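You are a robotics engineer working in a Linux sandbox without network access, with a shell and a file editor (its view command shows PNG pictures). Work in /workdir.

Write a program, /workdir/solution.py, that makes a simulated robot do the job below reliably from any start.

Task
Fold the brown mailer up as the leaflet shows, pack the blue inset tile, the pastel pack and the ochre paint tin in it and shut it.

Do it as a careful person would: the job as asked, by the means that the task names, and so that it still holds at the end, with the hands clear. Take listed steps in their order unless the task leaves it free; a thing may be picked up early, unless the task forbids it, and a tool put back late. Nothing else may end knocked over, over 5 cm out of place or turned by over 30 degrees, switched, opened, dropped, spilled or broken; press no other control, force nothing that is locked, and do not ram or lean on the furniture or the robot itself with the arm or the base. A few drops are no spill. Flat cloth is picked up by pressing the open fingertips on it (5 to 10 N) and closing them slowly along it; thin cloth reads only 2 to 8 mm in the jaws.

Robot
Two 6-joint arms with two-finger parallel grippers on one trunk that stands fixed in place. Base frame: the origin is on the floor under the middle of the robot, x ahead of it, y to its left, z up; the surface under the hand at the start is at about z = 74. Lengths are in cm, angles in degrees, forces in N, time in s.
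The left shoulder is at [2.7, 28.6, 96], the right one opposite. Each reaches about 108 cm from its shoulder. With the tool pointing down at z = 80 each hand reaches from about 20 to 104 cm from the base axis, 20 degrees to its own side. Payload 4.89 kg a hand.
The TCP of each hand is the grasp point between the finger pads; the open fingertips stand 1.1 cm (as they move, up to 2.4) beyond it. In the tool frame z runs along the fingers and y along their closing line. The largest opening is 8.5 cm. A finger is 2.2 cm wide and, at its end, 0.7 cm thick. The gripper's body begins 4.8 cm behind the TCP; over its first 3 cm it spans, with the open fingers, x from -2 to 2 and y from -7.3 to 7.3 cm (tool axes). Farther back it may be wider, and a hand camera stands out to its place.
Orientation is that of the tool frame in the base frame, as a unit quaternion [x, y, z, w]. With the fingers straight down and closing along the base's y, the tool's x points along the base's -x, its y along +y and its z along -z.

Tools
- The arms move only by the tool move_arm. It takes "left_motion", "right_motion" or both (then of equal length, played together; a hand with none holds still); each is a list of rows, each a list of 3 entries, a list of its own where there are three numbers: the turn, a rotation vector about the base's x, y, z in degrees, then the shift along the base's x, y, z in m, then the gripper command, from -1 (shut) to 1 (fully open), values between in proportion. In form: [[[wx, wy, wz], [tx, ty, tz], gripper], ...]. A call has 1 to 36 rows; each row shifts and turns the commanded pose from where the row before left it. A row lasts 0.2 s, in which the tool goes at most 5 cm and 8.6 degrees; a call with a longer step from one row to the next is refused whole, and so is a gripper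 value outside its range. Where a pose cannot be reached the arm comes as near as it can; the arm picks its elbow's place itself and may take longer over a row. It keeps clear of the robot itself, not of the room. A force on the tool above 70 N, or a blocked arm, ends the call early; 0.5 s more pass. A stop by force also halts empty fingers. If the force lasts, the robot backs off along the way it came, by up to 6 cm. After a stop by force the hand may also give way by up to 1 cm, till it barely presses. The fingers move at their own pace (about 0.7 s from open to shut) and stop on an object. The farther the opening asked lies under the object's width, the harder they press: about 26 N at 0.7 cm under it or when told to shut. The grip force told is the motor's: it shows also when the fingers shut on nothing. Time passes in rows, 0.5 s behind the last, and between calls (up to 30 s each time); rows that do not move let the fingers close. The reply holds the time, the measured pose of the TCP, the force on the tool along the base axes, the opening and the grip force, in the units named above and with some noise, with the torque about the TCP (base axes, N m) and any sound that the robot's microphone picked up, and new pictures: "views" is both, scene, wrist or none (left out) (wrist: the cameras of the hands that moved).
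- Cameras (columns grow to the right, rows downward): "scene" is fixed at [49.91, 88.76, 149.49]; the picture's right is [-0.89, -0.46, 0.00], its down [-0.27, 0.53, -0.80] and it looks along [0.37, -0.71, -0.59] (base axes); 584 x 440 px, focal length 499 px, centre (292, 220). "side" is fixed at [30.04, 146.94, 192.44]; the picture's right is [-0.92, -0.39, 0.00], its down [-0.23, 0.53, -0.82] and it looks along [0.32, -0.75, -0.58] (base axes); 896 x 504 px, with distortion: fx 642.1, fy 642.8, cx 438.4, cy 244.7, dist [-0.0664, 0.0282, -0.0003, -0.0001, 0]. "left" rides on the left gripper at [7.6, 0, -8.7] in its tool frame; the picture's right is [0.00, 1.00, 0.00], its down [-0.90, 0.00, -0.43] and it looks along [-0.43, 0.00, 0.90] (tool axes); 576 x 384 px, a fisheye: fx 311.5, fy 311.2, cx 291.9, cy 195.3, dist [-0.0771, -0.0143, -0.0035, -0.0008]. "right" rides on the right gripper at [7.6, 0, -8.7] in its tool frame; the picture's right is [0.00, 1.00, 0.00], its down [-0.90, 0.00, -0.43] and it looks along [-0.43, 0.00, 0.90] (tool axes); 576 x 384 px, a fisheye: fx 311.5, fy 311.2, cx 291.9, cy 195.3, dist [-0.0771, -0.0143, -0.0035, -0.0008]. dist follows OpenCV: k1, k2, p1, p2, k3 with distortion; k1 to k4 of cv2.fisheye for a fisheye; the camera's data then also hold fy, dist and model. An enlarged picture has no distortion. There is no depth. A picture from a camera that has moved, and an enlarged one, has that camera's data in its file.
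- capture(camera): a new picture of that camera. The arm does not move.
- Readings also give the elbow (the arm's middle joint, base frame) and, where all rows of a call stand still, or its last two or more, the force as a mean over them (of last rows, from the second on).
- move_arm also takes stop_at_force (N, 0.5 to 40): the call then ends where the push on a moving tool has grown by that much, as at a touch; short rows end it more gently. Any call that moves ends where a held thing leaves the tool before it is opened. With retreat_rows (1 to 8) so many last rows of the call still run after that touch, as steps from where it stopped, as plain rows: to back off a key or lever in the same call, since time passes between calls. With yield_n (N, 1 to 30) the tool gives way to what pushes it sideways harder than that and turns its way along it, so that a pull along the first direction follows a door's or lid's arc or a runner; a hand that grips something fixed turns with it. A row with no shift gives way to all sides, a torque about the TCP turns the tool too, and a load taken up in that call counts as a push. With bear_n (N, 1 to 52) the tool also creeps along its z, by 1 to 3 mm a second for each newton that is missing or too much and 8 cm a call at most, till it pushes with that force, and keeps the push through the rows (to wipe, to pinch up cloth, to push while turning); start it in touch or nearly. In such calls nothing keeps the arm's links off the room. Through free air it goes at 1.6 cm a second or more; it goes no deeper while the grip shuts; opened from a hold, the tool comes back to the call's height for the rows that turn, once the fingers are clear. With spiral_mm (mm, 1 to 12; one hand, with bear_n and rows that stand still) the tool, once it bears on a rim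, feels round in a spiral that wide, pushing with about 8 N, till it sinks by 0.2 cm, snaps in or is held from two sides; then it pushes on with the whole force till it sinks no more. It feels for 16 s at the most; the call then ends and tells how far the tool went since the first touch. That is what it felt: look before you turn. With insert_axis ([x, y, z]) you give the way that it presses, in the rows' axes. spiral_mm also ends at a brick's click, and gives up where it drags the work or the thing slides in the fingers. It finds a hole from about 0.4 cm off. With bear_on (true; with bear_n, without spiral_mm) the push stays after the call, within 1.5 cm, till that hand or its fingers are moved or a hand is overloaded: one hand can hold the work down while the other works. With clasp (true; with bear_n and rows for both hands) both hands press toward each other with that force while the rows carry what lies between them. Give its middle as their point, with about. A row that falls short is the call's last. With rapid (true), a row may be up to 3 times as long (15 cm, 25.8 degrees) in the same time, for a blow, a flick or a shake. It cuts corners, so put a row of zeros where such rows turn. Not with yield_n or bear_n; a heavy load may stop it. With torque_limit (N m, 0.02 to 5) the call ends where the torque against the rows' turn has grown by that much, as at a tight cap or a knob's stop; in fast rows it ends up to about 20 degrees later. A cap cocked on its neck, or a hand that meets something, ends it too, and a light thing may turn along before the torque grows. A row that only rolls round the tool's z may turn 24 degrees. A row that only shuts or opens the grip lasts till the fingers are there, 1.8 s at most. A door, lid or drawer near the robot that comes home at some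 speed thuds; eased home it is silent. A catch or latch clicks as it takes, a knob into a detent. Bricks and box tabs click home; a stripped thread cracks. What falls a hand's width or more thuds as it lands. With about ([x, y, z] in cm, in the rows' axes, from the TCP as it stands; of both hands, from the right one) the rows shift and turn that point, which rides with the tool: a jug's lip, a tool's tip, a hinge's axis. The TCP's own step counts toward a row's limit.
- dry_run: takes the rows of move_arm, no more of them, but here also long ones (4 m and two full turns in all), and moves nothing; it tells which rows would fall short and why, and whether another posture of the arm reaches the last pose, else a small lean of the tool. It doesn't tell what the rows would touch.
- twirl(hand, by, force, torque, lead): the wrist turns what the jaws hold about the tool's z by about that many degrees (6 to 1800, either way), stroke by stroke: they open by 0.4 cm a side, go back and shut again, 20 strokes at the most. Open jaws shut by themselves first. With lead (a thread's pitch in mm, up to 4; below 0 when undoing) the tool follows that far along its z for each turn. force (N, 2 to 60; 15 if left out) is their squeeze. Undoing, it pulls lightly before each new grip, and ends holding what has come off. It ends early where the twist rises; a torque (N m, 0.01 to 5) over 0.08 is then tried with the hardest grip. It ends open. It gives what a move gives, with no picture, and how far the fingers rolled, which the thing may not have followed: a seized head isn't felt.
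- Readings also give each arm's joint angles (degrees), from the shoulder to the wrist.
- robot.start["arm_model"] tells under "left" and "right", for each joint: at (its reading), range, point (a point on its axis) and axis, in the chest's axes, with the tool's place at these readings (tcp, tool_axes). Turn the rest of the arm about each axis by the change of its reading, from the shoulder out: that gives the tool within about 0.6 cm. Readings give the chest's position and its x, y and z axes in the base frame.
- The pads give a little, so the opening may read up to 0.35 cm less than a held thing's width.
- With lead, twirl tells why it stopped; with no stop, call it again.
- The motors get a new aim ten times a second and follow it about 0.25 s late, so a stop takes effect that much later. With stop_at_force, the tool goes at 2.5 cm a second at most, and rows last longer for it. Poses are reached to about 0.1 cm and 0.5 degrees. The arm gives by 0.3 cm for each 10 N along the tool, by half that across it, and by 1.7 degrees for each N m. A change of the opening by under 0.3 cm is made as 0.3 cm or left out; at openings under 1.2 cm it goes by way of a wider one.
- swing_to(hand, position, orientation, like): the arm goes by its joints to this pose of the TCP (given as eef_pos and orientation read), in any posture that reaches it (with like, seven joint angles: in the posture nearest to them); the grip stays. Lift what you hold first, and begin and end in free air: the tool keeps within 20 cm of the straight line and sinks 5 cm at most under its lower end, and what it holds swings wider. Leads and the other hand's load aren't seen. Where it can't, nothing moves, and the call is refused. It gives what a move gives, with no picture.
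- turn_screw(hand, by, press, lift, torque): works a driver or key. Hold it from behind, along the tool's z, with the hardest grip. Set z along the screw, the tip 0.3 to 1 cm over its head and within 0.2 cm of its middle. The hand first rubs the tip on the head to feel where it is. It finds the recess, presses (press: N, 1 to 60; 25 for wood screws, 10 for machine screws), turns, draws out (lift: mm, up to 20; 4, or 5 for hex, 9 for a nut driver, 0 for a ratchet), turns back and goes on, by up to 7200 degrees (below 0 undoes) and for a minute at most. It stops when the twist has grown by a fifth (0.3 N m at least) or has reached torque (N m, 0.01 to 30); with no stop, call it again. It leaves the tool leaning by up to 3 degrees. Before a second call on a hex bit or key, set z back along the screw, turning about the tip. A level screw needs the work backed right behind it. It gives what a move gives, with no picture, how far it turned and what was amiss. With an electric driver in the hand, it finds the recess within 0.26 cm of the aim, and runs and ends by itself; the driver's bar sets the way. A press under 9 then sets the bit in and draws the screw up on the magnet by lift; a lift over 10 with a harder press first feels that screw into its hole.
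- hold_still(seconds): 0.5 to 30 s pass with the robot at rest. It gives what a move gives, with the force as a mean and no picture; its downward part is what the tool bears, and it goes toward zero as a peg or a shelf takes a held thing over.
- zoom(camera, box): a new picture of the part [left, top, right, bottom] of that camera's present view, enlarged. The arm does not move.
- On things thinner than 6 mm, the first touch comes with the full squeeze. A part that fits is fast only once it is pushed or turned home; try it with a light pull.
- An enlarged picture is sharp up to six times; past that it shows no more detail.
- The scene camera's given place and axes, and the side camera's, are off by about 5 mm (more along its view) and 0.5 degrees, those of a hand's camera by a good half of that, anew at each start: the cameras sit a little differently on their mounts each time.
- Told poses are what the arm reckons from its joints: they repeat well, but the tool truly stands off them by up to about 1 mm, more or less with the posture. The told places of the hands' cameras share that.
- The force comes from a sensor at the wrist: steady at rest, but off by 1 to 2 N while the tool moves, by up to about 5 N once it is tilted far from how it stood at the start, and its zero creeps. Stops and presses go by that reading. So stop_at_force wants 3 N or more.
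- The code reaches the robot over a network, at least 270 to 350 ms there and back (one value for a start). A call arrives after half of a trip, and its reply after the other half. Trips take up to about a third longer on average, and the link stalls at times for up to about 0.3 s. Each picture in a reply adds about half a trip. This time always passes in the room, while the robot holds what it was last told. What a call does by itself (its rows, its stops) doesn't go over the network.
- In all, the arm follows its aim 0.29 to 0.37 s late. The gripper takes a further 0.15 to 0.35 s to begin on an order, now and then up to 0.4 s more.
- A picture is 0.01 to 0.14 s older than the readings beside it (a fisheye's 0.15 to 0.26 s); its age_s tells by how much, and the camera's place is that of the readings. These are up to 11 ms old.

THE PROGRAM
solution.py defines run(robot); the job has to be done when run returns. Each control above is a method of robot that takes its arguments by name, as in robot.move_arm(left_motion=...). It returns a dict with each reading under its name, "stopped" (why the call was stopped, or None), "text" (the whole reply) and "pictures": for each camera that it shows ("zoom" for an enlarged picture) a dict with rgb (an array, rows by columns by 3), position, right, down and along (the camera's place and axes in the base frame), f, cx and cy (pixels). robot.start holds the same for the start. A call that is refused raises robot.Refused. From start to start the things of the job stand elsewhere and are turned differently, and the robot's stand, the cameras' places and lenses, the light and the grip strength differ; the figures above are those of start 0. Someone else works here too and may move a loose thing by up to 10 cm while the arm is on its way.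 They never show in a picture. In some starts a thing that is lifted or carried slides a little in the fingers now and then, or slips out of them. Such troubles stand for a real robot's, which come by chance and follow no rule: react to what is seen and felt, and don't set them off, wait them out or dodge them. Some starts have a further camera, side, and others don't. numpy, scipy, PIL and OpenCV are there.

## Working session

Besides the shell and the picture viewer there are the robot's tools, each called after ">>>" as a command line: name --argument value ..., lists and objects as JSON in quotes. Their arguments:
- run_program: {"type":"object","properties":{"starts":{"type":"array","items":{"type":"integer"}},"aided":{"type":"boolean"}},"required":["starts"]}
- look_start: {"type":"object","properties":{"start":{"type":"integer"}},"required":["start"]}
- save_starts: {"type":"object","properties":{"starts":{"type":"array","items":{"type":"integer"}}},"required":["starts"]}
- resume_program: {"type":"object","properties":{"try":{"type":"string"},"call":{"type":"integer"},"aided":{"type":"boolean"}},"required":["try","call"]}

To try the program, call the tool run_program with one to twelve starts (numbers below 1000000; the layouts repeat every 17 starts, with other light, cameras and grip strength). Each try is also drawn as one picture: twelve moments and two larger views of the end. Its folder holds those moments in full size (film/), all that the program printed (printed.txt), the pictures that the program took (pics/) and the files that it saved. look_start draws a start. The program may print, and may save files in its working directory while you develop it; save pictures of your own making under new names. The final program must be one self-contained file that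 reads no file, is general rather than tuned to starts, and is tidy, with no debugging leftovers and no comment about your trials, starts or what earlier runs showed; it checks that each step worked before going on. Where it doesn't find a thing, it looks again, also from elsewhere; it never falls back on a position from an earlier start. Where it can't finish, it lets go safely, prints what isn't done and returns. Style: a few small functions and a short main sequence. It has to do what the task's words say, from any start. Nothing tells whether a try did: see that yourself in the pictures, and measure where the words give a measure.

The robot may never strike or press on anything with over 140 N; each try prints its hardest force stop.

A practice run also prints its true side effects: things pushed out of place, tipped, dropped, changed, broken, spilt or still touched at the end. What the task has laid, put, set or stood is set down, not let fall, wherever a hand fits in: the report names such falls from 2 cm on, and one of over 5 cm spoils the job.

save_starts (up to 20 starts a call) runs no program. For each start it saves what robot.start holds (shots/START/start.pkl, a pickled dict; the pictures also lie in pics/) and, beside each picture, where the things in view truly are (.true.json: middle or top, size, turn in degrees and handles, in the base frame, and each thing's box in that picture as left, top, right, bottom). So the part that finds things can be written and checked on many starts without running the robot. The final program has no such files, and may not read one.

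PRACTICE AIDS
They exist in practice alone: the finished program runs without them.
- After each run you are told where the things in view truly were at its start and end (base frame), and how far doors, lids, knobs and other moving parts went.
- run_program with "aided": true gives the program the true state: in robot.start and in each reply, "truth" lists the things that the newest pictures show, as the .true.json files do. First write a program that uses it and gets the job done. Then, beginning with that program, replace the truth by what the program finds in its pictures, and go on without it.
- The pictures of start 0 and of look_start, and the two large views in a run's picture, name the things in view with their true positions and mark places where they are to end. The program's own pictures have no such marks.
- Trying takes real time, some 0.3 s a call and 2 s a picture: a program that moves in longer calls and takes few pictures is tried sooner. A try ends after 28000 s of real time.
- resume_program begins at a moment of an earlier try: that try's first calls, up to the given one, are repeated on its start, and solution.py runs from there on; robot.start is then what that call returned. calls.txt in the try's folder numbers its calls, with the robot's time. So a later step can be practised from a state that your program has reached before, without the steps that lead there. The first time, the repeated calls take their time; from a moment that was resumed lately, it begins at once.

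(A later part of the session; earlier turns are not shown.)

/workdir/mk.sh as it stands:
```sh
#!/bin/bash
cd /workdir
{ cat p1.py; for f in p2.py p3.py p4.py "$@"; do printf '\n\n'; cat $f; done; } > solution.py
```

>>> run_program --starts '[2,0,8,12,16]' --aided true

```text
start 2: the program ran to its end; ended at 457 s after 192 calls; force stops 0; side effects: none; picture: runs/069_start2/film.png
truly, at the start (base frame, cm): brown mailer middle [72.3, -1.5, 74.1], turned -114.0 degrees; blue inset tile middle [65.0, 21.6, 74.8], turned -93.0 degrees; brown mailer inside top [72.6, -1.6, 74.3], turned -114.0 degrees; pastel pack middle [73.8, -38.6, 74.8], turned -32.0 degrees; ochre paint tin middle [83.9, -31.4, 74.8], turned -53.0 degrees; brown mailer front wall middle [63.6, 2.4, 74.1], turned to 0.0 degrees (shut 90.0, open 0.0); brown mailer left front ear middle [68.9, 14.1, 74.1], turned to -0.0 degrees (shut 90.0, open 0.0); brown mailer right inner wall middle [64.0, -20.1, 74.1], turned to 0.0 degrees (shut 90.0, open 0.0); brown mailer right front ear middle [58.5, -9.4, 74.1], turned to -0.0 degrees (shut 90.0, open 0.0); brown mailer right wall top middle [65.4, -17.0, 74.1], turned to 0.0 degrees (shut 90.0, open 0.0); brown mailer left outer wall middle [77.8, 10.9, 74.1], turned to 0.0 degrees (shut 90.0, open 0.0); brown mailer left wall top middle [79.2, 14.0, 74.1], turned to 0.0 degrees (shut 90.0, open 0.0); brown mailer right outer wall middle [66.8, -13.8, 74.1], turned to 0.0 degrees (shut 90.0, open 0.0); brown mailer right back ear middle [75.7, -17.1, 74.1], turned to 0.0 degrees (shut 90.0, open 0.0); brown mailer left inner wall middle [80.6, 17.2, 74.1], turned to 0.0 degrees (shut 90.0, open 0.0); brown mailer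 right lid wing middle [85.0, -19.8, 74.1], turned to 0.0 degrees (shut 90.0, open 0.0)
truly, at the end (base frame, cm): brown mailer middle [67.3, -4.4, 74.1], turned -91.0 degrees; blue inset tile middle [72.7, 38.8, 74.8], turned -93.0 degrees; brown mailer inside top [67.7, -4.4, 74.3], turned -91.0 degrees; pastel pack middle [73.8, -38.6, 74.8], turned -32.0 degrees; ochre paint tin middle [83.9, -31.4, 74.8], turned -53.0 degrees; brown mailer right lid wing middle [74.1, -16.0, 86.8], turned to -12.3 degrees (shut 90.0, open 0.0); brown mailer left lid wing middle [74.5, 7.0, 86.8], turned to -12.1 degrees (shut 90.0, open 0.0); brown mailer tuck flap middle [73.8, -4.5, 95.7], turned to -0.0 degrees (shut 90.0, open 0.0); brown mailer right wall top middle [67.1, -14.4, 80.4], turned to 93.6 degrees (shut 90.0, open 0.0); brown mailer left wall top middle [67.5, 5.6, 80.5], turned to 89.7 degrees (shut 90.0, open 0.0); brown mailer right outer wall middle [67.1, -14.7, 77.3], turned to 89.6 degrees (shut 90.0, open 0.0); brown mailer left outer wall middle [67.5, 6.0, 77.3], turned to 89.6 degrees (shut 90.0, open 0.0); brown mailer right front ear middle [63.5, -14.3, 77.2], turned to 89.6 degrees (shut 90.0, open 0.0); brown mailer left front ear middle [63.9, 5.7, 77.2], turned to 89.6 degrees (shut 90.0, open 0.0); brown mailer right inner wall middle [67.1, -14.0, 77.3], turned to 85.7 degrees (shut 90.0, open 0.0); brown mailer left inner wall middle [67.5, 5.3, 77.4], turned to 89.6 degrees (shut 90.0, open 0.0)
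truly, parts that move: brown mailer front wall turns from 90 (shut) to 0 (open) degrees: 0 at the start, 0 to 138.3 on the way, 89.9 at the end; brown mailer left front ear turns from 90 (shut) to 0 (open) degrees: -0 at the start, -7.1 to 164 on the way, 89.6 at the end; brown mailer right inner wall turns from 90 (shut) to 0 (open) degrees: 0 at the start, 0 to 109.4 on the way, 85.7 at the end; brown mailer right front ear turns from 90 (shut) to 0 (open) degrees: -0 at the start, -7.1 to 158 on the way, 89.6 at the end; brown mailer right wall top turns from 90 (shut) to 0 (open) degrees: 0 at the start, -0.2 to 99.1 on the way, 93.6 at the end; brown mailer left outer wall turns from 90 (shut) to 0 (open) degrees: 0 at the start, 0 to 90.4 on the way, 89.6 at the end; brown mailer left wall top turns from 90 (shut) to 0 (open) degrees: 0 at the start, -0.2 to 99 on the way, 89.7 at the end; brown mailer right outer wall turns from 90 (shut) to 0 (open) degrees: 0 at the start, 0 to 90.4 on the way, 89.6 at the end
Stopped, because test. Not done: pack the items, shut the mailer.

start 0: the program ran to its end; ended at 469 s after 201 calls; force stops 0; side effects: none; picture: runs/069_start0/film.png
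truly, at the start (base frame, cm): brown mailer middle [70.6, 3.4, 74.1], turned -101.0 degrees; blue inset tile middle [83.0, 28.3, 74.8], turned -108.0 degrees; brown mailer inside top [71.0, 3.3, 74.3], turned -101.0 degrees; pastel pack middle [67.7, -28.0, 74.8], turned 19.0 degrees; ochre paint tin middle [76.9, -32.4, 74.8], turned -62.0 degrees; brown mailer right inner wall middle [66.8, -16.7, 74.1], turned to 0.0 degrees (shut 90.0, open 0.0); brown mailer right wall top middle [67.5, -13.3, 74.1], turned to 0.0 degrees (shut 90.0, open 0.0); brown mailer right outer wall middle [68.1, -9.9, 74.1], turned to 0.0 degrees (shut 90.0, open 0.0); brown mailer right back ear middle [77.5, -11.0, 74.1], turned to 0.0 degrees (shut 90.0, open 0.0); brown mailer right front ear middle [59.0, -7.5, 74.1], turned to -0.0 degrees (shut 90.0, open 0.0); brown mailer left front ear middle [63.7, 17.8, 74.1], turned to -0.0 degrees (shut 90.0, open 0.0); brown mailer right lid wing middle [87.2, -11.5, 74.1], turned to 0.0 degrees (shut 90.0, open 0.0); brown mailer front wall middle [61.3, 5.1, 74.1], turned to 0.0 degrees (shut 90.0, open 0.0); brown mailer left outer wall middle [73.1, 16.6, 74.1], turned to 0.0 degrees (shut 90.0, open 0.0); brown mailer left wall top middle [73.8, 20.1, 74.1], turned to 0.0 degrees (shut 90.0, open 0.0); brown mailer left inner wall middle [74.4, 23.4, 74.1], turned to 0.0 degrees (shut 90.0, open 0.0)
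truly, at the end (base frame, cm): brown mailer middle [67.7, -4.6, 74.1], turned -89.0 degrees; blue inset tile middle [82.3, 38.9, 74.8], turned -108.0 degrees; brown mailer inside top [68.1, -4.6, 74.3], turned -89.0 degrees; pastel pack middle [68.0, -41.2, 74.8], turned 19.0 degrees; ochre paint tin middle [80.7, -34.7, 74.8], turned -62.0 degrees; brown mailer left lid wing middle [74.5, 7.0, 86.8], turned to -12.3 degrees (shut 90.0, open 0.0); brown mailer right lid wing middle [74.8, -16.0, 86.8], turned to -11.9 degrees (shut 90.0, open 0.0); brown mailer tuck flap middle [74.1, -4.5, 95.7], turned to -0.0 degrees (shut 90.0, open 0.0); brown mailer left wall top middle [67.6, 5.4, 80.5], turned to 89.2 degrees (shut 90.0, open 0.0); brown mailer right wall top middle [67.8, -14.6, 80.4], turned to 90.6 degrees (shut 90.0, open 0.0); brown mailer left outer wall middle [67.6, 5.7, 77.3], turned to 89.6 degrees (shut 90.0, open 0.0); brown mailer right outer wall middle [67.8, -15.0, 77.3], turned to 89.6 degrees (shut 90.0, open 0.0); brown mailer left front ear middle [64.0, 5.3, 77.2], turned to 89.6 degrees (shut 90.0, open 0.0); brown mailer right front ear middle [64.3, -14.7, 77.2], turned to 89.6 degrees (shut 90.0, open 0.0); brown mailer left inner wall middle [67.6, 5.0, 77.4], turned to 90.1 degrees (shut 90.0, open 0.0); brown mailer right inner wall middle [67.8, -14.3, 77.3], turned to 88.7 degrees (shut 90.0, open 0.0)
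truly, parts that move: brown mailer right inner wall turns from 90 (shut) to 0 (open) degrees: 0 at the start, 0 to 107.2 on the way, 88.7 at the end; brown mailer right wall top turns from 90 (shut) to 0 (open) degrees: 0 at the start, -0.1 to 99.2 on the way, 90.6 at the end; brown mailer right outer wall turns from 90 (shut) to 0 (open) degrees: 0 at the start, 0 to 90.4 on the way, 89.6 at the end; brown mailer right back ear turns from 90 (shut) to 0 (open) degrees: 0 at the start, -47.3 to 148.8 on the way, 89.6 at the end; brown mailer right front ear turns from 90 (shut) to 0 (open) degrees: -0 at the start, -6.7 to 155.9 on the way, 89.6 at the end; brown mailer left front ear turns from 90 (shut) to 0 (open) degrees: -0 at the start, -6.7 to 160 on the way, 89.6 at the end; brown mailer right lid wing turns from 90 (shut) to 0 (open) degrees: 0 at the start, -29.4 to 8 on the way, -11.9 at the end; brown mailer front wall turns from 90 (shut) to 0 (open) degrees: 0 at the start, 0 to 138.1 on the way, 89.8 at the end
Stopped, because test. Not done: pack the items, shut the mailer.

start 8: the program ran to its end; ended at 496 s after 220 calls; force stops 0; side effects: none; picture: runs/069_start8/film.png
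truly, at the start (base frame, cm): brown mailer middle [76.0, -4.8, 74.1], turned -123.0 degrees; blue inset tile middle [83.1, 29.7, 74.8], turned -57.0 degrees; brown mailer inside top [76.3, -5.0, 74.3], turned -123.0 degrees; pastel pack middle [75.2, -38.2, 74.8], turned 5.0 degrees; ochre paint tin middle [84.0, -33.4, 74.8], turned -88.0 degrees; brown mailer left front ear middle [75.1, 11.1, 74.1], turned to -0.0 degrees (shut 90.0, open 0.0); brown mailer front wall middle [68.0, 0.4, 74.1], turned to 0.0 degrees (shut 90.0, open 0.0); brown mailer left wall top middle [85.2, 9.5, 74.1], turned to 0.0 degrees (shut 90.0, open 0.0); brown mailer right inner wall middle [64.9, -21.9, 74.1], turned to 0.0 degrees (shut 90.0, open 0.0); brown mailer left outer wall middle [83.3, 6.6, 74.1], turned to 0.0 degrees (shut 90.0, open 0.0); brown mailer left inner wall middle [87.1, 12.4, 74.1], turned to 0.0 degrees (shut 90.0, open 0.0); brown mailer right wall top middle [66.7, -19.0, 74.1], turned to 0.0 degrees (shut 90.0, open 0.0); brown mailer right back ear middle [76.9, -20.7, 74.1], turned to 0.0 degrees (shut 90.0, open 0.0); brown mailer right outer wall middle [68.6, -16.1, 74.1], turned to 0.0 degrees (shut 90.0, open 0.0); brown mailer right lid wing middle [85.7, -24.8, 74.1], turned to 0.0 degrees (shut 90.0, open 0.0); brown mailer right front ear middle [61.1, -10.4, 74.1], turned to -0.0 degrees (shut 90.0, open 0.0)
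truly, at the end (base frame, cm): brown mailer middle [67.5, -4.1, 74.1], turned -92.0 degrees; blue inset tile middle [83.1, 29.7, 74.8], turned -57.0 degrees; brown mailer inside top [67.9, -4.2, 74.3], turned -92.0 degrees; pastel pack middle [74.5, -41.2, 74.8], turned 5.0 degrees; ochre paint tin middle [85.7, -46.0, 74.8], turned -88.0 degrees; brown mailer right lid wing middle [74.1, -15.9, 86.8], turned to -11.5 degrees (shut 90.0, open 0.0); brown mailer left lid wing middle [74.9, 7.1, 86.8], turned to -12.5 degrees (shut 90.0, open 0.0); brown mailer tuck flap middle [74.0, -4.3, 95.7], turned to -0.0 degrees (shut 90.0, open 0.0); brown mailer right wall top middle [67.2, -14.2, 80.4], turned to 93.6 degrees (shut 90.0, open 0.0); brown mailer left wall top middle [67.8, 5.9, 80.4], turned to 90.9 degrees (shut 90.0, open 0.0); brown mailer right outer wall middle [67.2, -14.5, 77.3], turned to 89.6 degrees (shut 90.0, open 0.0); brown mailer left outer wall middle [67.9, 6.2, 77.3], turned to 89.6 degrees (shut 90.0, open 0.0); brown mailer left front ear middle [64.3, 6.0, 77.2], turned to 89.6 degrees (shut 90.0, open 0.0); brown mailer right front ear middle [63.7, -14.0, 77.2], turned to 89.6 degrees (shut 90.0, open 0.0); brown mailer left inner wall middle [67.8, 5.5, 77.3], turned to 88.4 degrees (shut 90.0, open 0.0); brown mailer right inner wall middle [67.2, -13.8, 77.3], turned to 85.8 degrees (shut 90.0, open 0.0)
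truly, parts that move: brown mailer left front ear turns from 90 (shut) to 0 (open) degrees: -0 at the start, -6 to 166.5 on the way, 89.6 at the end; brown mailer front wall turns from 90 (shut) to 0 (open) degrees: 0 at the start, 0 to 137.7 on the way, 90 at the end; brown mailer left wall top turns from 90 (shut) to 0 (open) degrees: 0 at the start, -0.2 to 98.9 on the way, 90.9 at the end; brown mailer right inner wall turns from 90 (shut) to 0 (open) degrees: 0 at the start, 0 to 109.3 on the way, 85.8 at the end; brown mailer left outer wall turns from 90 (shut) to 0 (open) degrees: 0 at the start, 0 to 90.5 on the way, 89.6 at the end; brown mailer left inner wall turns from 90 (shut) to 0 (open) degrees: 0 at the start, 0 to 109.1 on the way, 88.4 at the end; brown mailer right wall top turns from 90 (shut) to 0 (open) degrees: 0 at the start, -0.2 to 99.5 on the way, 93.6 at the end; brown mailer right back ear turns from 90 (shut) to 0 (open) degrees: 0 at the start, -48.7 to 149.3 on the way, 89.6 at the end
Stopped, because test. Not done: pack the items, shut the mailer.

start 12: the program ran to its end; ended at 468 s after 197 calls; force stops 0; side effects: none; picture: runs/069_start12/film.png
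truly, at the start (base frame, cm): brown mailer middle [71.8, -5.8, 74.1], turned -67.0 degrees; blue inset tile middle [71.3, 36.5, 74.8], turned -48.0 degrees; brown mailer inside top [72.1, -5.7, 74.3], turned -67.0 degrees; pastel pack middle [73.9, -34.0, 74.8], turned -18.0 degrees; ochre paint tin middle [94.9, -19.9, 74.8], turned -124.0 degrees; brown mailer left inner wall middle [63.8, 13.0, 74.1], turned to 0.0 degrees (shut 90.0, open 0.0); brown mailer left wall top middle [65.1, 9.8, 74.1], turned to 0.0 degrees (shut 90.0, open 0.0); brown mailer left outer wall middle [66.5, 6.6, 74.1], turned to 0.0 degrees (shut 90.0, open 0.0); brown mailer right front ear middle [68.1, -21.4, 74.1], turned to -0.0 degrees (shut 90.0, open 0.0); brown mailer left front ear middle [58.1, 2.3, 74.1], turned to -0.0 degrees (shut 90.0, open 0.0); brown mailer left back ear middle [75.4, 9.7, 74.1], turned to 0.0 degrees (shut 90.0, open 0.0); brown mailer right inner wall middle [79.7, -24.6, 74.1], turned to 0.0 degrees (shut 90.0, open 0.0); brown mailer right wall top middle [78.4, -21.5, 74.1], turned to 0.0 degrees (shut 90.0, open 0.0); brown mailer right outer wall middle [77.0, -18.3, 74.1], turned to 0.0 degrees (shut 90.0, open 0.0); brown mailer front wall middle [63.0, -9.6, 74.1], turned to 0.0 degrees (shut 90.0, open 0.0); brown mailer left lid wing middle [84.8, 12.3, 74.1], turned to 0.0 degrees (shut 90.0, open 0.0)
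truly, at the end (base frame, cm): brown mailer middle [67.8, -4.3, 74.1], turned -88.0 degrees; blue inset tile middle [71.3, 36.5, 74.8], turned -48.0 degrees; brown mailer inside top [68.2, -4.3, 74.3], turned -88.0 degrees; pastel pack middle [74.3, -44.4, 74.8], turned -18.0 degrees; ochre paint tin middle [85.5, -41.3, 74.8], turned -124.0 degrees; brown mailer left lid wing middle [74.3, 7.4, 86.8], turned to -11.8 degrees (shut 90.0, open 0.0); brown mailer right lid wing middle [75.2, -15.5, 86.8], turned to -12.6 degrees (shut 90.0, open 0.0); brown mailer tuck flap middle [74.2, -4.1, 95.7], turned to -0.0 degrees (shut 90.0, open 0.0); brown mailer left wall top middle [67.4, 5.7, 80.5], turned to 88.7 degrees (shut 90.0, open 0.0); brown mailer right wall top middle [68.2, -14.4, 80.5], turned to 87.9 degrees (shut 90.0, open 0.0); brown mailer left outer wall middle [67.4, 6.0, 77.3], turned to 89.6 degrees (shut 90.0, open 0.0); brown mailer right outer wall middle [68.2, -14.7, 77.3], turned to 89.6 degrees (shut 90.0, open 0.0); brown mailer left front ear middle [63.9, 5.5, 77.2], turned to 89.6 degrees (shut 90.0, open 0.0); brown mailer right front ear middle [64.7, -14.5, 77.2], turned to 89.6 degrees (shut 90.0, open 0.0); brown mailer left inner wall middle [67.4, 5.3, 77.4], turned to 90.6 degrees (shut 90.0, open 0.0); brown mailer right inner wall middle [68.2, -14.0, 77.4], turned to 91.4 degrees (shut 90.0, open 0.0)
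truly, parts that move: brown mailer left inner wall turns from 90 (shut) to 0 (open) degrees: 0 at the start, 0 to 109.9 on the way, 90.6 at the end; brown mailer left wall top turns from 90 (shut) to 0 (open) degrees: 0 at the start, -0.2 to 99.5 on the way, 88.7 at the end; brown mailer left outer wall turns from 90 (shut) to 0 (open) degrees: 0 at the start, 0 to 90.4 on the way, 89.6 at the end; brown mailer right front ear turns from 90 (shut) to 0 (open) degrees: -0 at the start, -2.9 to 160.6 on the way, 89.6 at the end; brown mailer left front ear turns from 90 (shut) to 0 (open) degrees: -0 at the start, -2.9 to 157.8 on the way, 89.6 at the end; brown mailer left back ear turns from 90 (shut) to 0 (open) degrees: 0 at the start, -28 to 149.2 on the way, 89.6 at the end; brown mailer right inner wall turns from 90 (shut) to 0 (open) degrees: 0 at the start, 0 to 108.2 on the way, 91.4 at the end; brown mailer right wall top turns from 90 (shut) to 0 (open) degrees: 0 at the start, -0.2 to 99.4 on the way, 87.9 at the end
Stopped, because test. Not done: pack the items, shut the mailer.

start 16: the program ran to its end; ended at 474 s after 204 calls; force stops 0; side effects: none; picture: runs/069_start16/film.png
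truly, at the start (base frame, cm): brown mailer middle [74.4, -7.4, 74.1], turned -67.0 degrees; blue inset tile middle [75.7, 29.7, 74.8], turned -78.0 degrees; brown mailer inside top [74.8, -7.2, 74.3], turned -67.0 degrees; pastel pack middle [68.9, -33.5, 74.8], turned 30.0 degrees; ochre paint tin middle [95.7, -24.7, 74.8], turned -65.0 degrees; brown mailer left inner wall middle [66.5, 11.5, 74.1], turned to 0.0 degrees (shut 90.0, open 0.0); brown mailer left wall top middle [67.8, 8.3, 74.1], turned to 0.0 degrees (shut 90.0, open 0.0); brown mailer left front ear middle [60.7, 0.9, 74.1], turned to -0.0 degrees (shut 90.0, open 0.0); brown mailer left outer wall middle [69.2, 5.1, 74.1], turned to 0.0 degrees (shut 90.0, open 0.0); brown mailer right front ear middle [70.7, -22.9, 74.1], turned to -0.0 degrees (shut 90.0, open 0.0); brown mailer left back ear middle [78.1, 8.1, 74.1], turned to 0.0 degrees (shut 90.0, open 0.0); brown mailer front wall middle [65.6, -11.0, 74.1], turned to 0.0 degrees (shut 90.0, open 0.0)
truly, at the end (base frame, cm): brown mailer middle [67.5, -4.1, 74.1], turned -89.0 degrees; blue inset tile middle [75.7, 29.7, 74.8], turned -78.0 degrees; brown mailer inside top [67.9, -4.1, 74.3], turned -89.0 degrees; pastel pack middle [72.8, -47.7, 74.8], turned 30.0 degrees; ochre paint tin middle [85.5, -42.8, 74.8], turned -65.0 degrees; brown mailer left lid wing middle [74.2, 7.5, 86.8], turned to -12.6 degrees (shut 90.0, open 0.0); brown mailer right lid wing middle [74.5, -15.5, 86.8], turned to -12.9 degrees (shut 90.0, open 0.0); brown mailer tuck flap middle [73.8, -4.0, 95.7], turned to -0.0 degrees (shut 90.0, open 0.0); brown mailer left wall top middle [67.3, 5.9, 80.5], turned to 85.9 degrees (shut 90.0, open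 0.0); brown mailer right wall top middle [67.6, -14.1, 80.5], turned to 88.6 degrees (shut 90.0, open 0.0); brown mailer left outer wall middle [67.3, 6.3, 77.3], turned to 89.6 degrees (shut 90.0, open 0.0); brown mailer right outer wall middle [67.6, -14.4, 77.3], turned to 89.6 degrees (shut 90.0, open 0.0); brown mailer left front ear middle [63.8, 5.9, 77.2], turned to 89.6 degrees (shut 90.0, open 0.0); brown mailer right front ear middle [64.1, -14.1, 77.2], turned to 89.6 degrees (shut 90.0, open 0.0); brown mailer left inner wall middle [67.3, 5.5, 77.4], turned to 93.4 degrees (shut 90.0, open 0.0); brown mailer right inner wall middle [67.6, -13.7, 77.4], turned to 90.7 degrees (shut 90.0, open 0.0)
truly, parts that move: brown mailer left inner wall turns from 90 (shut) to 0 (open) degrees: 0 at the start, 0 to 109.5 on the way, 93.4 at the end; brown mailer left wall top turns from 90 (shut) to 0 (open) degrees: 0 at the start, -0.1 to 99.5 on the way, 85.9 at the end; brown mailer left front ear turns from 90 (shut) to 0 (open) degrees: -0 at the start, -3.8 to 154.2 on the way, 89.6 at the end; brown mailer left outer wall turns from 90 (shut) to 0 (open) degrees: 0 at the start, 0 to 90.4 on the way, 89.6 at the end; brown mailer right front ear turns from 90 (shut) to 0 (open) degrees: -0 at the start, -3.8 to 160 on the way, 89.6 at the end; brown mailer left back ear turns from 90 (shut) to 0 (open) degrees: 0 at the start, -25.3 to 147.5 on the way, 89.6 at the end; brown mailer front wall turns from 90 (shut) to 0 (open) degrees: 0 at the start, 0 to 136.5 on the way, 89.9 at the end; brown mailer right outer wall turns from 90 (shut) to 0 (open) degrees: 0 at the start, 0 to 90.4 on the way, 89.6 at the end
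Stopped, because test. Not done: pack the items, shut the mailer.
```

```bash
cd /workdir && for d in runs/069_*; do echo == $d; grep  'tipped\|LIFT\|FAIL\|raise_side\|turn_wing' $d/log.txt | cut -c1-130; done
```

```text
== runs/069_start0
132 turn_wingL  B=90 LID=-1 wL=-12 err[-0.1 -0 -0.5]
  tipped 10 iLz5.8 iRz0.2 left T-0.15 g20 right T-0.33 g22
141 LIFT 1 True brown 0.0 holder [0.1 -0.5 4.1] B=88 F=90 oL=61 oR=1
144 raise_sideL  B=88 eBL=90 iL=12 oL=90 tL=79 err[-0.1 -0 -0.5]
170 turn_wingR  LID=1 wR=-12 err[-0.1 -0 -0.5]
  tipped 11 iLz3.4 iRz6.1 left T0.12 g26 right T-0.03 g21
179 LIFT -1 True brown 0.0 holder [0.2 1 -0.2] B=89 F=90 oL=90 oR=61
182 raise_sideR  eBR=90 iR=12 oR=90 tR=79 err[0 -0 -0.5]
== runs/069_start12
128 turn_wingL  B=90 LID=-0 wL=-12 err[-0 -0 -0.3]
  tipped 10 iLz5.7 iRz0.2 left T-0.04 g21 right T-0.17 g20
137 LIFT 1 True brown 0.0 holder [-0.6 -1.1 5.1] B=90 F=90 oL=61 oR=1
140 raise_sideL  eBL=90 iL=12 oL=90 tL=79 err[0.1 -0 -0.3]
166 turn_wingR  wR=-13 err[-0.1 -0 -0.3]
  tipped 11 iLz3.4 iRz6.0 left T0.07 g25 right T-0.02 g20
175 LIFT -1 True brown 0.0 holder [-0.3 1 -0.2] B=89 F=90 oL=90 oR=61
178 raise_sideR  eBR=90 iR=12 oR=90 tR=79 err[-0.1 0.1 -0.3]
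== runs/069_start16
136 turn_wingL  B=89 LID=-0 wL=-13 err[0 -0.2 0.1]
  tipped 11 iLz6.0 iRz0.2 left T0.37 g25 right T-0.3 g26
145 LIFT 1 True brown 0.0 holder [-0.5 -1.2 5.8] B=88 F=90 oL=59 oR=1
148 raise_sideL  eBL=90 iL=12 oL=90 tL=77 err[0.1 -0.2 0.1]
174 turn_wingR  B=90 wR=-13 err[0 0.1 0.1]
  tipped 10 iLz3.5 iRz5.8 left T0.16 g31 right T0.1 g25
183 LIFT -1 True brown 0.0 holder [1 1 -0.1] B=90 F=90 oL=90 oR=59
186 raise_sideR  eBR=90 iR=12 oR=90 tR=78 err[0.1 0.2 0.1]
== runs/069_start2
124 turn_wingL  B=91 LID=-0 wL=-12 err[-0.1 -0 -0]
  tipped 11 iLz5.9 iRz0.2 left T0.02 g28 right T-0.33 g31
133 LIFT 1 True brown 0.0 holder [0.9 -0.8 5.2] B=88 F=90 oL=61 oR=1
136 raise_sideL  B=88 eBL=90 iL=12 oL=90 tL=78 err[-0.1 -0 -0]
162 turn_wingR  B=89 wR=-12 err[-0.1 -0.1 -0]
  tipped 10 iLz3.4 iRz5.8 left T0.12 g36 right T-0.01 g29
171 LIFT -1 True brown 0.0 holder [1.1 1.2 0] B=89 F=90 oL=90 oR=61
174 raise_sideR  eBR=90 iR=12 oR=90 tR=78 err[-0.1 -0.1 -0]
== runs/069_start8
152 turn_wingL  B=91 LID=-1 wL=-12 err[0 -0.1 0.6]
  tipped 11 iLz5.8 iRz0.3 left T0.21 g25 right T-0.2 g25
161 LIFT 1 True brown 0.0 holder [0.1 -0.8 4.6] B=86 F=90 oL=60 oR=1
164 raise_sideL  B=86 eBL=90 iL=11 oL=90 tL=81 err[0 -0.1 -0.4]
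190 turn_wingR  LID=1 wR=-12 err[0 -0.1 0.6]
  tipped 10 iLz3.4 iRz5.8 left T0.18 g30 right T-0.08 g25
199 LIFT -1 True brown 0.0 holder [-0.5 1.4 0.8] B=89 F=90 oL=90 oR=61
202 raise_sideR  eBR=90 iR=11 oR=90 tR=79 err[-0.1 0 -0.4]
```

```bash
cd /workdir && ./mk.sh && cp solution.py old/good_070.py && python3 -m pyflakes solution.py 2>&1 | head; awk 'length>120' solution.py; wc -l solution.py; sed -n '/^def in_mailer/,/^def place_blank/p' solution.py; sed -n '/^def lift_flap/,/^def roll_side/p' solution.py
```

```text
python3.13: No module named pyflakes
1026 solution.py
def in_mailer(cell, name):
    """The item's u and v."""
    return to_local(cell.box, cell.places[name])[:2]


def is_inside(cell, name):
    return (abs(in_mailer(cell, name)) < [END_HINGE, SIDE_HINGE]).all()


def look_for(cell, side, name):
    """Take the mailer's pose anew, and that of the item, which may have fallen on its edge."""
    cell.move(side, [cell.shifted(side, 6 * Z), cell.at(-3, side * 20, 22, UPRIGHT, OPEN)])
    views = follow_box(cell, side, TRAY, 2, 22)
    try:
        cell.places[name] = search(cell, name, ITEMS[name], views)
    except Unfinished:
        cell.places[name] = search(cell, name, on_edge(ITEMS[name]), views)
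    cell.move_both({side: [cell.at(-3, side * 20, 22, UPRIGHT), rest(cell, side)], -side: [rest(cell, -side)]})


def slide(cell, side, spot, stroke, axes):
    """Press the shut fingertips on the item at this spot, and draw it along by the stroke (u, v)."""
    over = cell.at(*spot, 6.5, axes)
    cell.move(side, [over._replace(tcp=over.tcp - back * over.axes[:, 2]) for back in (8, 0)], step=2)
    if not cell.move(side, [cell.at(*spot, 1.5, axes)], step=0.5, stop_at_force=4):
        cell.move(side, [cell.shifted(side, by - 0.3 * Z) for by in (0, turn(Z, cell.box[2])[:, :2] @ stroke)], step=1)
    cell.move(side, [cell.shifted(side, -8 * over.axes[:, 2])], step=2)


def draw_out(cell, side, name):
    """Slide an item away from the mailer's wall, where the open hand has no room."""
    u, v = in_mailer(cell, name)
    slide(cell, side, (u, side * max(abs(v) - 0.8, SIDE_HINGE + 1.7)), (0, side * 25 - v), slant(side, 0, 40, -90))


def straighten(cell, name):
    """Slide an item that lies amiss in the mailer to its place, clear of where the wings and the flap go."""
    for _ in range(3):
        side, spot = near_side(cell, name), in_mailer(cell, name)
        stroke = PACKING[name][:2] - spot
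        if np.linalg.norm(stroke) < 1.3 or not is_inside(cell, name):
            return
        slide(cell, side, np.clip(spot, [-3, -6.2], [3, 6.2]), stroke, slant(side, 12))
        look_for(cell, side, name)


def carry_in(cell, side, name, frame):
    """Carry the item low round the lid's wing, then over the side wall to its place, or else back."""
    def in_box(u, v):
        return to_base(cell.box, [u, v, 0]) * [1, 1, 0] + Z * cell.box[2]

    u, v = PACKING[name][:2]
    way = [at_item(cell, side, name, place, lift) for place, lift in
           [(frame, LOW), (in_box(3, side * 28), LOW), (in_box(0, side * 21), LOW), (in_box(0, side * 18), HIGH),
            (in_box(0, v), HIGH), (in_box(u, v), LOW + 1)]]
    cell.move(side, way[:1], step=1.5)
    if holds(cell, side, name):
        cell.move(side, way, step=2.5)
    if not set_down(cell, side, name, in_box(u, v), 2 * CORE) and holds(cell, side, name):
        cell.move(side, way[::-1], step=2.5)
        require(set_down(cell, side, name, frame, 0) or not holds(cell, side, name), f"the {name} finds no room")


def pack(cell, name):
    """Bring the item into the mailer, and see that it lies there."""
    for _ in range(8):
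        side = near_side(cell, name)
        if abs(in_mailer(cell, name)[1]) < 22:
            draw_out(cell, side, name)
        elif (frame := pick(cell, side, name)) is not None:
            carry_in(cell, side, name, frame)
        look_for(cell, side, name)
        straighten(cell, name)
        if is_inside(cell, name):
            return
    raise Unfinished(f"the {name} could not be packed")


# ---------------------------------------------------------------- the job

def place_blank(cell):
def lift_flap(cell, side):
    """Tip the mailer to get a finger under the side flap, and bring that up; True if it has left the table."""
    def carrying(angle):
        along = np.array([-cos(angle), sin(angle)])
        point = 13.2 * along + 1.8 * np.array([sin(42), -cos(42)]) if angle < 48 else 11.4 * along
        return at_side(cell, side, *(point + [-1.3 * cos(42), CORE - 1.3 * sin(42)]), 42)

    level, foot = cell.aims[-side], to_base(cell.box, [0, -side * SIDE_HINGE, 0])
    tip = turn(turn(Z, cell.box[2]) @ X, side * 11)
    tipped = Aim(foot + tip @ (level.tcp - foot), tip @ level.axes, 0)
    cell.move(side, [rest(cell, side)])
    cell.move_both({-side: [tipped], side: [at_side(cell, side, -17, 8, 42), at_side(cell, side, -16.5, 1.6, 42)]},
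                   step=3, twist=3)
    cell.move(side, [at_side(cell, side, -11.9, 1.6, 42)], step=2)
    cell.move(-side, [level], twist=3)
    cell.move(side, [carrying(angle) for angle in span(19, 70)], step=1.5)
    where_it_lay = to_base(cell.box, [[[u, side * 20, 0] for u in span(-4, 4, 0.3)]])
    return shows(cell.corrected(cell.view(side)), BROWN, where_it_lay).mean() < 0.5


def raise_side(cell, side):
    """Push the lifted side flap over the ears, and open the fingers astride it."""
    def over(angle, lean, gap):
        return at_side(cell, side, 5.1 * sin(angle) - 0.4 * cos(angle), 6.45 + 5.1 * cos(angle) + 0.3 * sin(angle),
                       lean, gap)

    cell.move(side, [over(angle, np.interp(angle, [10, 50], [42, 35]), 0) for angle in span(10, 50)], step=1)
    cell.move(side, [over(50, 35, gap) for gap in np.linspace(0, 7, 13)])
    cell.move(side, [over(angle, np.interp(angle, [50, 90], [35, 28]), 7) for angle in span(50, 90)], step=1)


def roll_side(cell, side):
```

>>> run_program --starts '[82601,82602,82603,82604,82605,82606,82607,82608,82609,82610,82611,82612]'

```text
start 82601: the program ran to its end; ended at 801 s after 326 calls; force stops 0; side effects: none; picture: runs/070_start82601/film.png
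truly, at the start (base frame, cm): brown mailer middle [74.0, 4.0, 74.1], turned -71.0 degrees; blue inset tile middle [77.4, 29.0, 74.8], turned -66.0 degrees; brown mailer inside top [74.4, 4.1, 74.3], turned -71.0 degrees; pastel pack middle [70.3, -33.3, 74.8], turned 11.0 degrees; ochre paint tin middle [73.9, -24.4, 74.8], turned -124.0 degrees; brown mailer left inner wall middle [67.3, 23.3, 74.1], turned to 0.0 degrees (shut 90.0, open 0.0); brown mailer left wall top middle [68.5, 20.0, 74.1], turned to 0.0 degrees (shut 90.0, open 0.0); brown mailer left front ear middle [60.9, 13.0, 74.1], turned to -0.0 degrees (shut 90.0, open 0.0); brown mailer left outer wall middle [69.6, 16.7, 74.1], turned to 0.0 degrees (shut 90.0, open 0.0); brown mailer right front ear middle [69.4, -11.3, 74.1], turned to -0.0 degrees (shut 90.0, open 0.0); brown mailer left back ear middle [78.7, 19.2, 74.1], turned to 0.0 degrees (shut 90.0, open 0.0); brown mailer right inner wall middle [80.7, -15.3, 74.1], turned to 0.0 degrees (shut 90.0, open 0.0); brown mailer front wall middle [65.0, 0.9, 74.1], turned to 0.0 degrees (shut 90.0, open 0.0); brown mailer right wall top middle [79.6, -12.1, 74.1], turned to 0.0 degrees (shut 90.0, open 0.0); brown mailer right outer wall middle [78.5, -8.8, 74.1], turned to 0.0 degrees (shut 90.0, open 0.0); brown mailer left lid wing middle [88.3, 21.2, 74.1], turned to 0.0 degrees (shut 90.0, open 0.0)
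truly, at the end (base frame, cm): brown mailer middle [67.9, -4.4, 74.1], turned -88.0 degrees; blue inset tile middle [65.2, -1.5, 75.1], turned -88.0 degrees; brown mailer inside top [68.3, -4.4, 74.3], turned -88.0 degrees; pastel pack middle [68.4, -7.7, 75.1], turned 2.0 degrees; ochre paint tin middle [70.8, -1.2, 75.1], turned -131.0 degrees; brown mailer right wall top middle [68.2, -14.4, 80.5], turned to 90.2 degrees (shut 90.0, open 0.0); brown mailer left wall top middle [67.5, 5.6, 80.5], turned to 84.9 degrees (shut 90.0, open 0.0); brown mailer right outer wall middle [68.2, -14.8, 77.3], turned to 89.6 degrees (shut 90.0, open 0.0); brown mailer right front ear middle [64.6, -14.5, 77.2], turned to 89.6 degrees (shut 90.0, open 0.0); brown mailer left outer wall middle [67.5, 5.9, 77.3], turned to 89.6 degrees (shut 90.0, open 0.0); brown mailer right inner wall middle [68.2, -14.0, 77.3], turned to 89.2 degrees (shut 90.0, open 0.0); brown mailer left front ear middle [64.0, 5.5, 77.2], turned to 89.7 degrees (shut 90.0, open 0.0); brown mailer right lid wing middle [68.2, -13.4, 77.9], turned to 94.8 degrees (shut 90.0, open 0.0); brown mailer left inner wall middle [67.5, 5.2, 77.4], turned to 94.4 degrees (shut 90.0, open 0.0); brown mailer right back ear middle [71.7, -14.3, 77.1], turned to 89.6 degrees (shut 90.0, open 0.0); brown mailer left lid wing middle [67.5, 4.6, 77.9], turned to 93.5 degrees (shut 90.0, open 0.0)
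truly, parts that move: brown mailer left inner wall turns from 90 (shut) to 0 (open) degrees: 0 at the start, 0 to 109.2 on the way, 94.4 at the end; brown mailer left wall top turns from 90 (shut) to 0 (open) degrees: 0 at the start, -0.3 to 99.4 on the way, 84.9 at the end; brown mailer left front ear turns from 90 (shut) to 0 (open) degrees: -0 at the start, -3.8 to 159.4 on the way, 89.7 at the end; brown mailer left outer wall turns from 90 (shut) to 0 (open) degrees: 0 at the start, 0 to 90.4 on the way, 89.6 at the end; brown mailer right front ear turns from 90 (shut) to 0 (open) degrees: -0 at the start, -3.8 to 156.5 on the way, 89.6 at the end; brown mailer left back ear turns from 90 (shut) to 0 (open) degrees: 0 at the start, -24.7 to 148.5 on the way, 89.6 at the end; brown mailer right inner wall turns from 90 (shut) to 0 (open) degrees: 0 at the start, 0 to 109.9 on the way, 89.2 at the end; brown mailer front wall turns from 90 (shut) to 0 (open) degrees: 0 at the start, 0 to 136.5 on the way, 89.3 at the end

start 82602: the program ran to its end; ended at 849 s after 333 calls; force stops 0; side effects: none; picture: runs/070_start82602/film.png
truly, at the start (base frame, cm): brown mailer middle [74.4, -7.4, 74.1], turned -67.0 degrees; blue inset tile middle [75.7, 29.7, 74.8], turned -78.0 degrees; brown mailer inside top [74.8, -7.2, 74.3], turned -67.0 degrees; pastel pack middle [68.9, -33.5, 74.8], turned 30.0 degrees; ochre paint tin middle [95.7, -24.7, 74.8], turned -65.0 degrees; brown mailer left inner wall middle [66.5, 11.5, 74.1], turned to 0.0 degrees (shut 90.0, open 0.0); brown mailer left wall top middle [67.8, 8.3, 74.1], turned to 0.0 degrees (shut 90.0, open 0.0); brown mailer left outer wall middle [69.2, 5.1, 74.1],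 turned to 0.0 degrees (shut 90.0, open 0.0); brown mailer left back ear middle [78.1, 8.1, 74.1], turned to 0.0 degrees (shut 90.0, open 0.0); brown mailer left front ear middle [60.7, 0.9, 74.1], turned to -0.0 degrees (shut 90.0, open 0.0); brown mailer right front ear middle [70.7, -22.9, 74.1], turned to -0.0 degrees (shut 90.0, open 0.0); brown mailer right inner wall middle [82.3, -26.2, 74.1], turned to 0.0 degrees (shut 90.0, open 0.0); brown mailer left lid wing middle [87.5, 10.7, 74.1], turned to 0.0 degrees (shut 90.0, open 0.0); brown mailer right wall top middle [81.0, -23.0, 74.1], turned to 0.0 degrees (shut 90.0, open 0.0); brown mailer right outer wall middle [79.6, -19.8, 74.1], turned to 0.0 degrees (shut 90.0, open 0.0); brown mailer back wall middle [83.2, -3.7, 74.1], turned to -0.0 degrees (shut 90.0, open 0.0)
truly, at the end (base frame, cm): brown mailer middle [66.7, -4.3, 74.1], turned -90.0 degrees; blue inset tile middle [63.8, -1.3, 75.1], turned -89.0 degrees; brown mailer inside top [67.1, -4.3, 74.3], turned -90.0 degrees; pastel pack middle [67.0, -7.7, 75.1], turned 0.0 degrees; ochre paint tin middle [69.9, -1.2, 75.1], turned -75.0 degrees; brown mailer right wall top middle [66.7, -14.3, 80.5], turned to 87.3 degrees (shut 90.0, open 0.0); brown mailer left wall top middle [66.6, 5.7, 80.5], turned to 87.4 degrees (shut 90.0, open 0.0); brown mailer right outer wall middle [66.7, -14.7, 77.3], turned to 89.6 degrees (shut 90.0, open 0.0); brown mailer right front ear middle [63.2, -14.3, 77.2], turned to 89.6 degrees (shut 90.0, open 0.0); brown mailer left outer wall middle [66.6, 6.0, 77.3], turned to 89.6 degrees (shut 90.0, open 0.0); brown mailer right inner wall middle [66.7, -14.0, 77.4], turned to 92.0 degrees (shut 90.0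, open 0.0); brown mailer left front ear middle [63.1, 5.7, 77.2], turned to 89.6 degrees (shut 90.0, open 0.0); brown mailer right lid wing middle [66.7, -13.4, 77.9], turned to 93.9 degrees (shut 90.0, open 0.0); brown mailer left inner wall middle [66.6, 5.3, 77.4], turned to 91.9 degrees (shut 90.0, open 0.0); brown mailer left lid wing middle [66.7, 4.7, 77.9], turned to 93.3 degrees (shut 90.0, open 0.0); brown mailer right back ear middle [70.2, -14.3, 77.1], turned to 89.6 degrees (shut 90.0, open 0.0)
truly, parts that move: brown mailer left inner wall turns from 90 (shut) to 0 (open) degrees: 0 at the start, 0 to 109.4 on the way, 91.9 at the end; brown mailer left wall top turns from 90 (shut) to 0 (open) degrees: 0 at the start, -0.2 to 99.5 on the way, 87.4 at the end; brown mailer left outer wall turns from 90 (shut) to 0 (open) degrees: 0 at the start, 0 to 90.4 on the way, 89.6 at the end; brown mailer left back ear turns from 90 (shut) to 0 (open) degrees: 0 at the start, -28.8 to 150.9 on the way, 89.6 at the end; brown mailer left front ear turns from 90 (shut) to 0 (open) degrees: -0 at the start, -1.5 to 155.5 on the way, 89.6 at the end; brown mailer right front ear turns from 90 (shut) to 0 (open) degrees: -0 at the start, -1.5 to 160.4 on the way, 89.6 at the end; brown mailer right inner wall turns from 90 (shut) to 0 (open) degrees: 0 at the start, 0 to 110.5 on the way, 92 at the end; brown mailer left lid wing turns from 90 (shut) to 0 (open) degrees: 0 at the start, -29.2 to 157.6 on the way, 93.3 at the end

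start 82603: the program ran to its end; ended at 767 s after 309 calls; force stops 0; side effects: none; picture: runs/070_start82603/film.png
truly, at the start (base frame, cm): brown mailer middle [70.6, 3.4, 74.1], turned -101.0 degrees; blue inset tile middle [83.0, 28.3, 74.8], turned -108.0 degrees; brown mailer inside top [71.0, 3.3, 74.3], turned -101.0 degrees; pastel pack middle [67.7, -28.0, 74.8], turned 19.0 degrees; ochre paint tin middle [76.9, -32.4, 74.8], turned -62.0 degrees; brown mailer left front ear middle [63.7, 17.8, 74.1], turned to -0.0 degrees (shut 90.0, open 0.0); brown mailer left inner wall middle [74.4, 23.4, 74.1], turned to 0.0 degrees (shut 90.0, open 0.0); brown mailer left wall top middle [73.8, 20.1, 74.1], turned to 0.0 degrees (shut 90.0, open 0.0); brown mailer left outer wall middle [73.1, 16.6, 74.1], turned to 0.0 degrees (shut 90.0, open 0.0); brown mailer front wall middle [61.3, 5.1, 74.1], turned to 0.0 degrees (shut 90.0, open 0.0); brown mailer right inner wall middle [66.8, -16.7, 74.1], turned to 0.0 degrees (shut 90.0, open 0.0); brown mailer right front ear middle [59.0, -7.5, 74.1], turned to -0.0 degrees (shut 90.0, open 0.0); brown mailer right wall top middle [67.5, -13.3, 74.1], turned to 0.0 degrees (shut 90.0, open 0.0); brown mailer right outer wall middle [68.1, -9.9, 74.1], turned to 0.0 degrees (shut 90.0, open 0.0); brown mailer left back ear middle [82.3, 14.3, 74.1], turned to 0.0 degrees (shut 90.0, open 0.0); brown mailer right back ear middle [77.5, -11.0, 74.1], turned to 0.0 degrees (shut 90.0, open 0.0)
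truly, at the end (base frame, cm): brown mailer middle [67.6, -5.0, 74.1], turned -90.0 degrees; blue inset tile middle [64.8, -1.9, 75.1], turned -90.0 degrees; brown mailer inside top [68.0, -5.0, 74.3], turned -90.0 degrees; pastel pack middle [67.9, -8.4, 75.1], turned 0.0 degrees; ochre paint tin middle [70.7, -1.8, 75.1], turned -73.0 degrees; brown mailer right wall top middle [67.6, -15.1, 80.4], turned to 91.4 degrees (shut 90.0, open 0.0); brown mailer left wall top middle [67.5, 5.0, 80.4], turned to 90.8 degrees (shut 90.0, open 0.0); brown mailer right outer wall middle [67.6, -15.4, 77.3], turned to 89.6 degrees (shut 90.0, open 0.0); brown mailer right front ear middle [64.1, -15.1, 77.2], turned to 89.6 degrees (shut 90.0, open 0.0); brown mailer left outer wall middle [67.5, 5.3, 77.3], turned to 89.6 degrees (shut 90.0, open 0.0); brown mailer left front ear middle [64.0, 5.0, 77.2], turned to 89.8 degrees (shut 90.0, open 0.0); brown mailer right inner wall middle [67.6, -14.7, 77.3], turned to 87.9 degrees (shut 90.0, open 0.0); brown mailer right lid wing middle [67.6, -14.1, 77.9], turned to 93.4 degrees (shut 90.0, open 0.0); brown mailer left inner wall middle [67.5, 4.6, 77.3], turned to 88.6 degrees (shut 90.0, open 0.0); brown mailer left lid wing middle [67.5, 4.0, 77.9], turned to 94.3 degrees (shut 90.0, open 0.0); brown mailer right back ear middle [71.1, -15.0, 77.1], turned to 89.6 degrees (shut 90.0, open 0.0)
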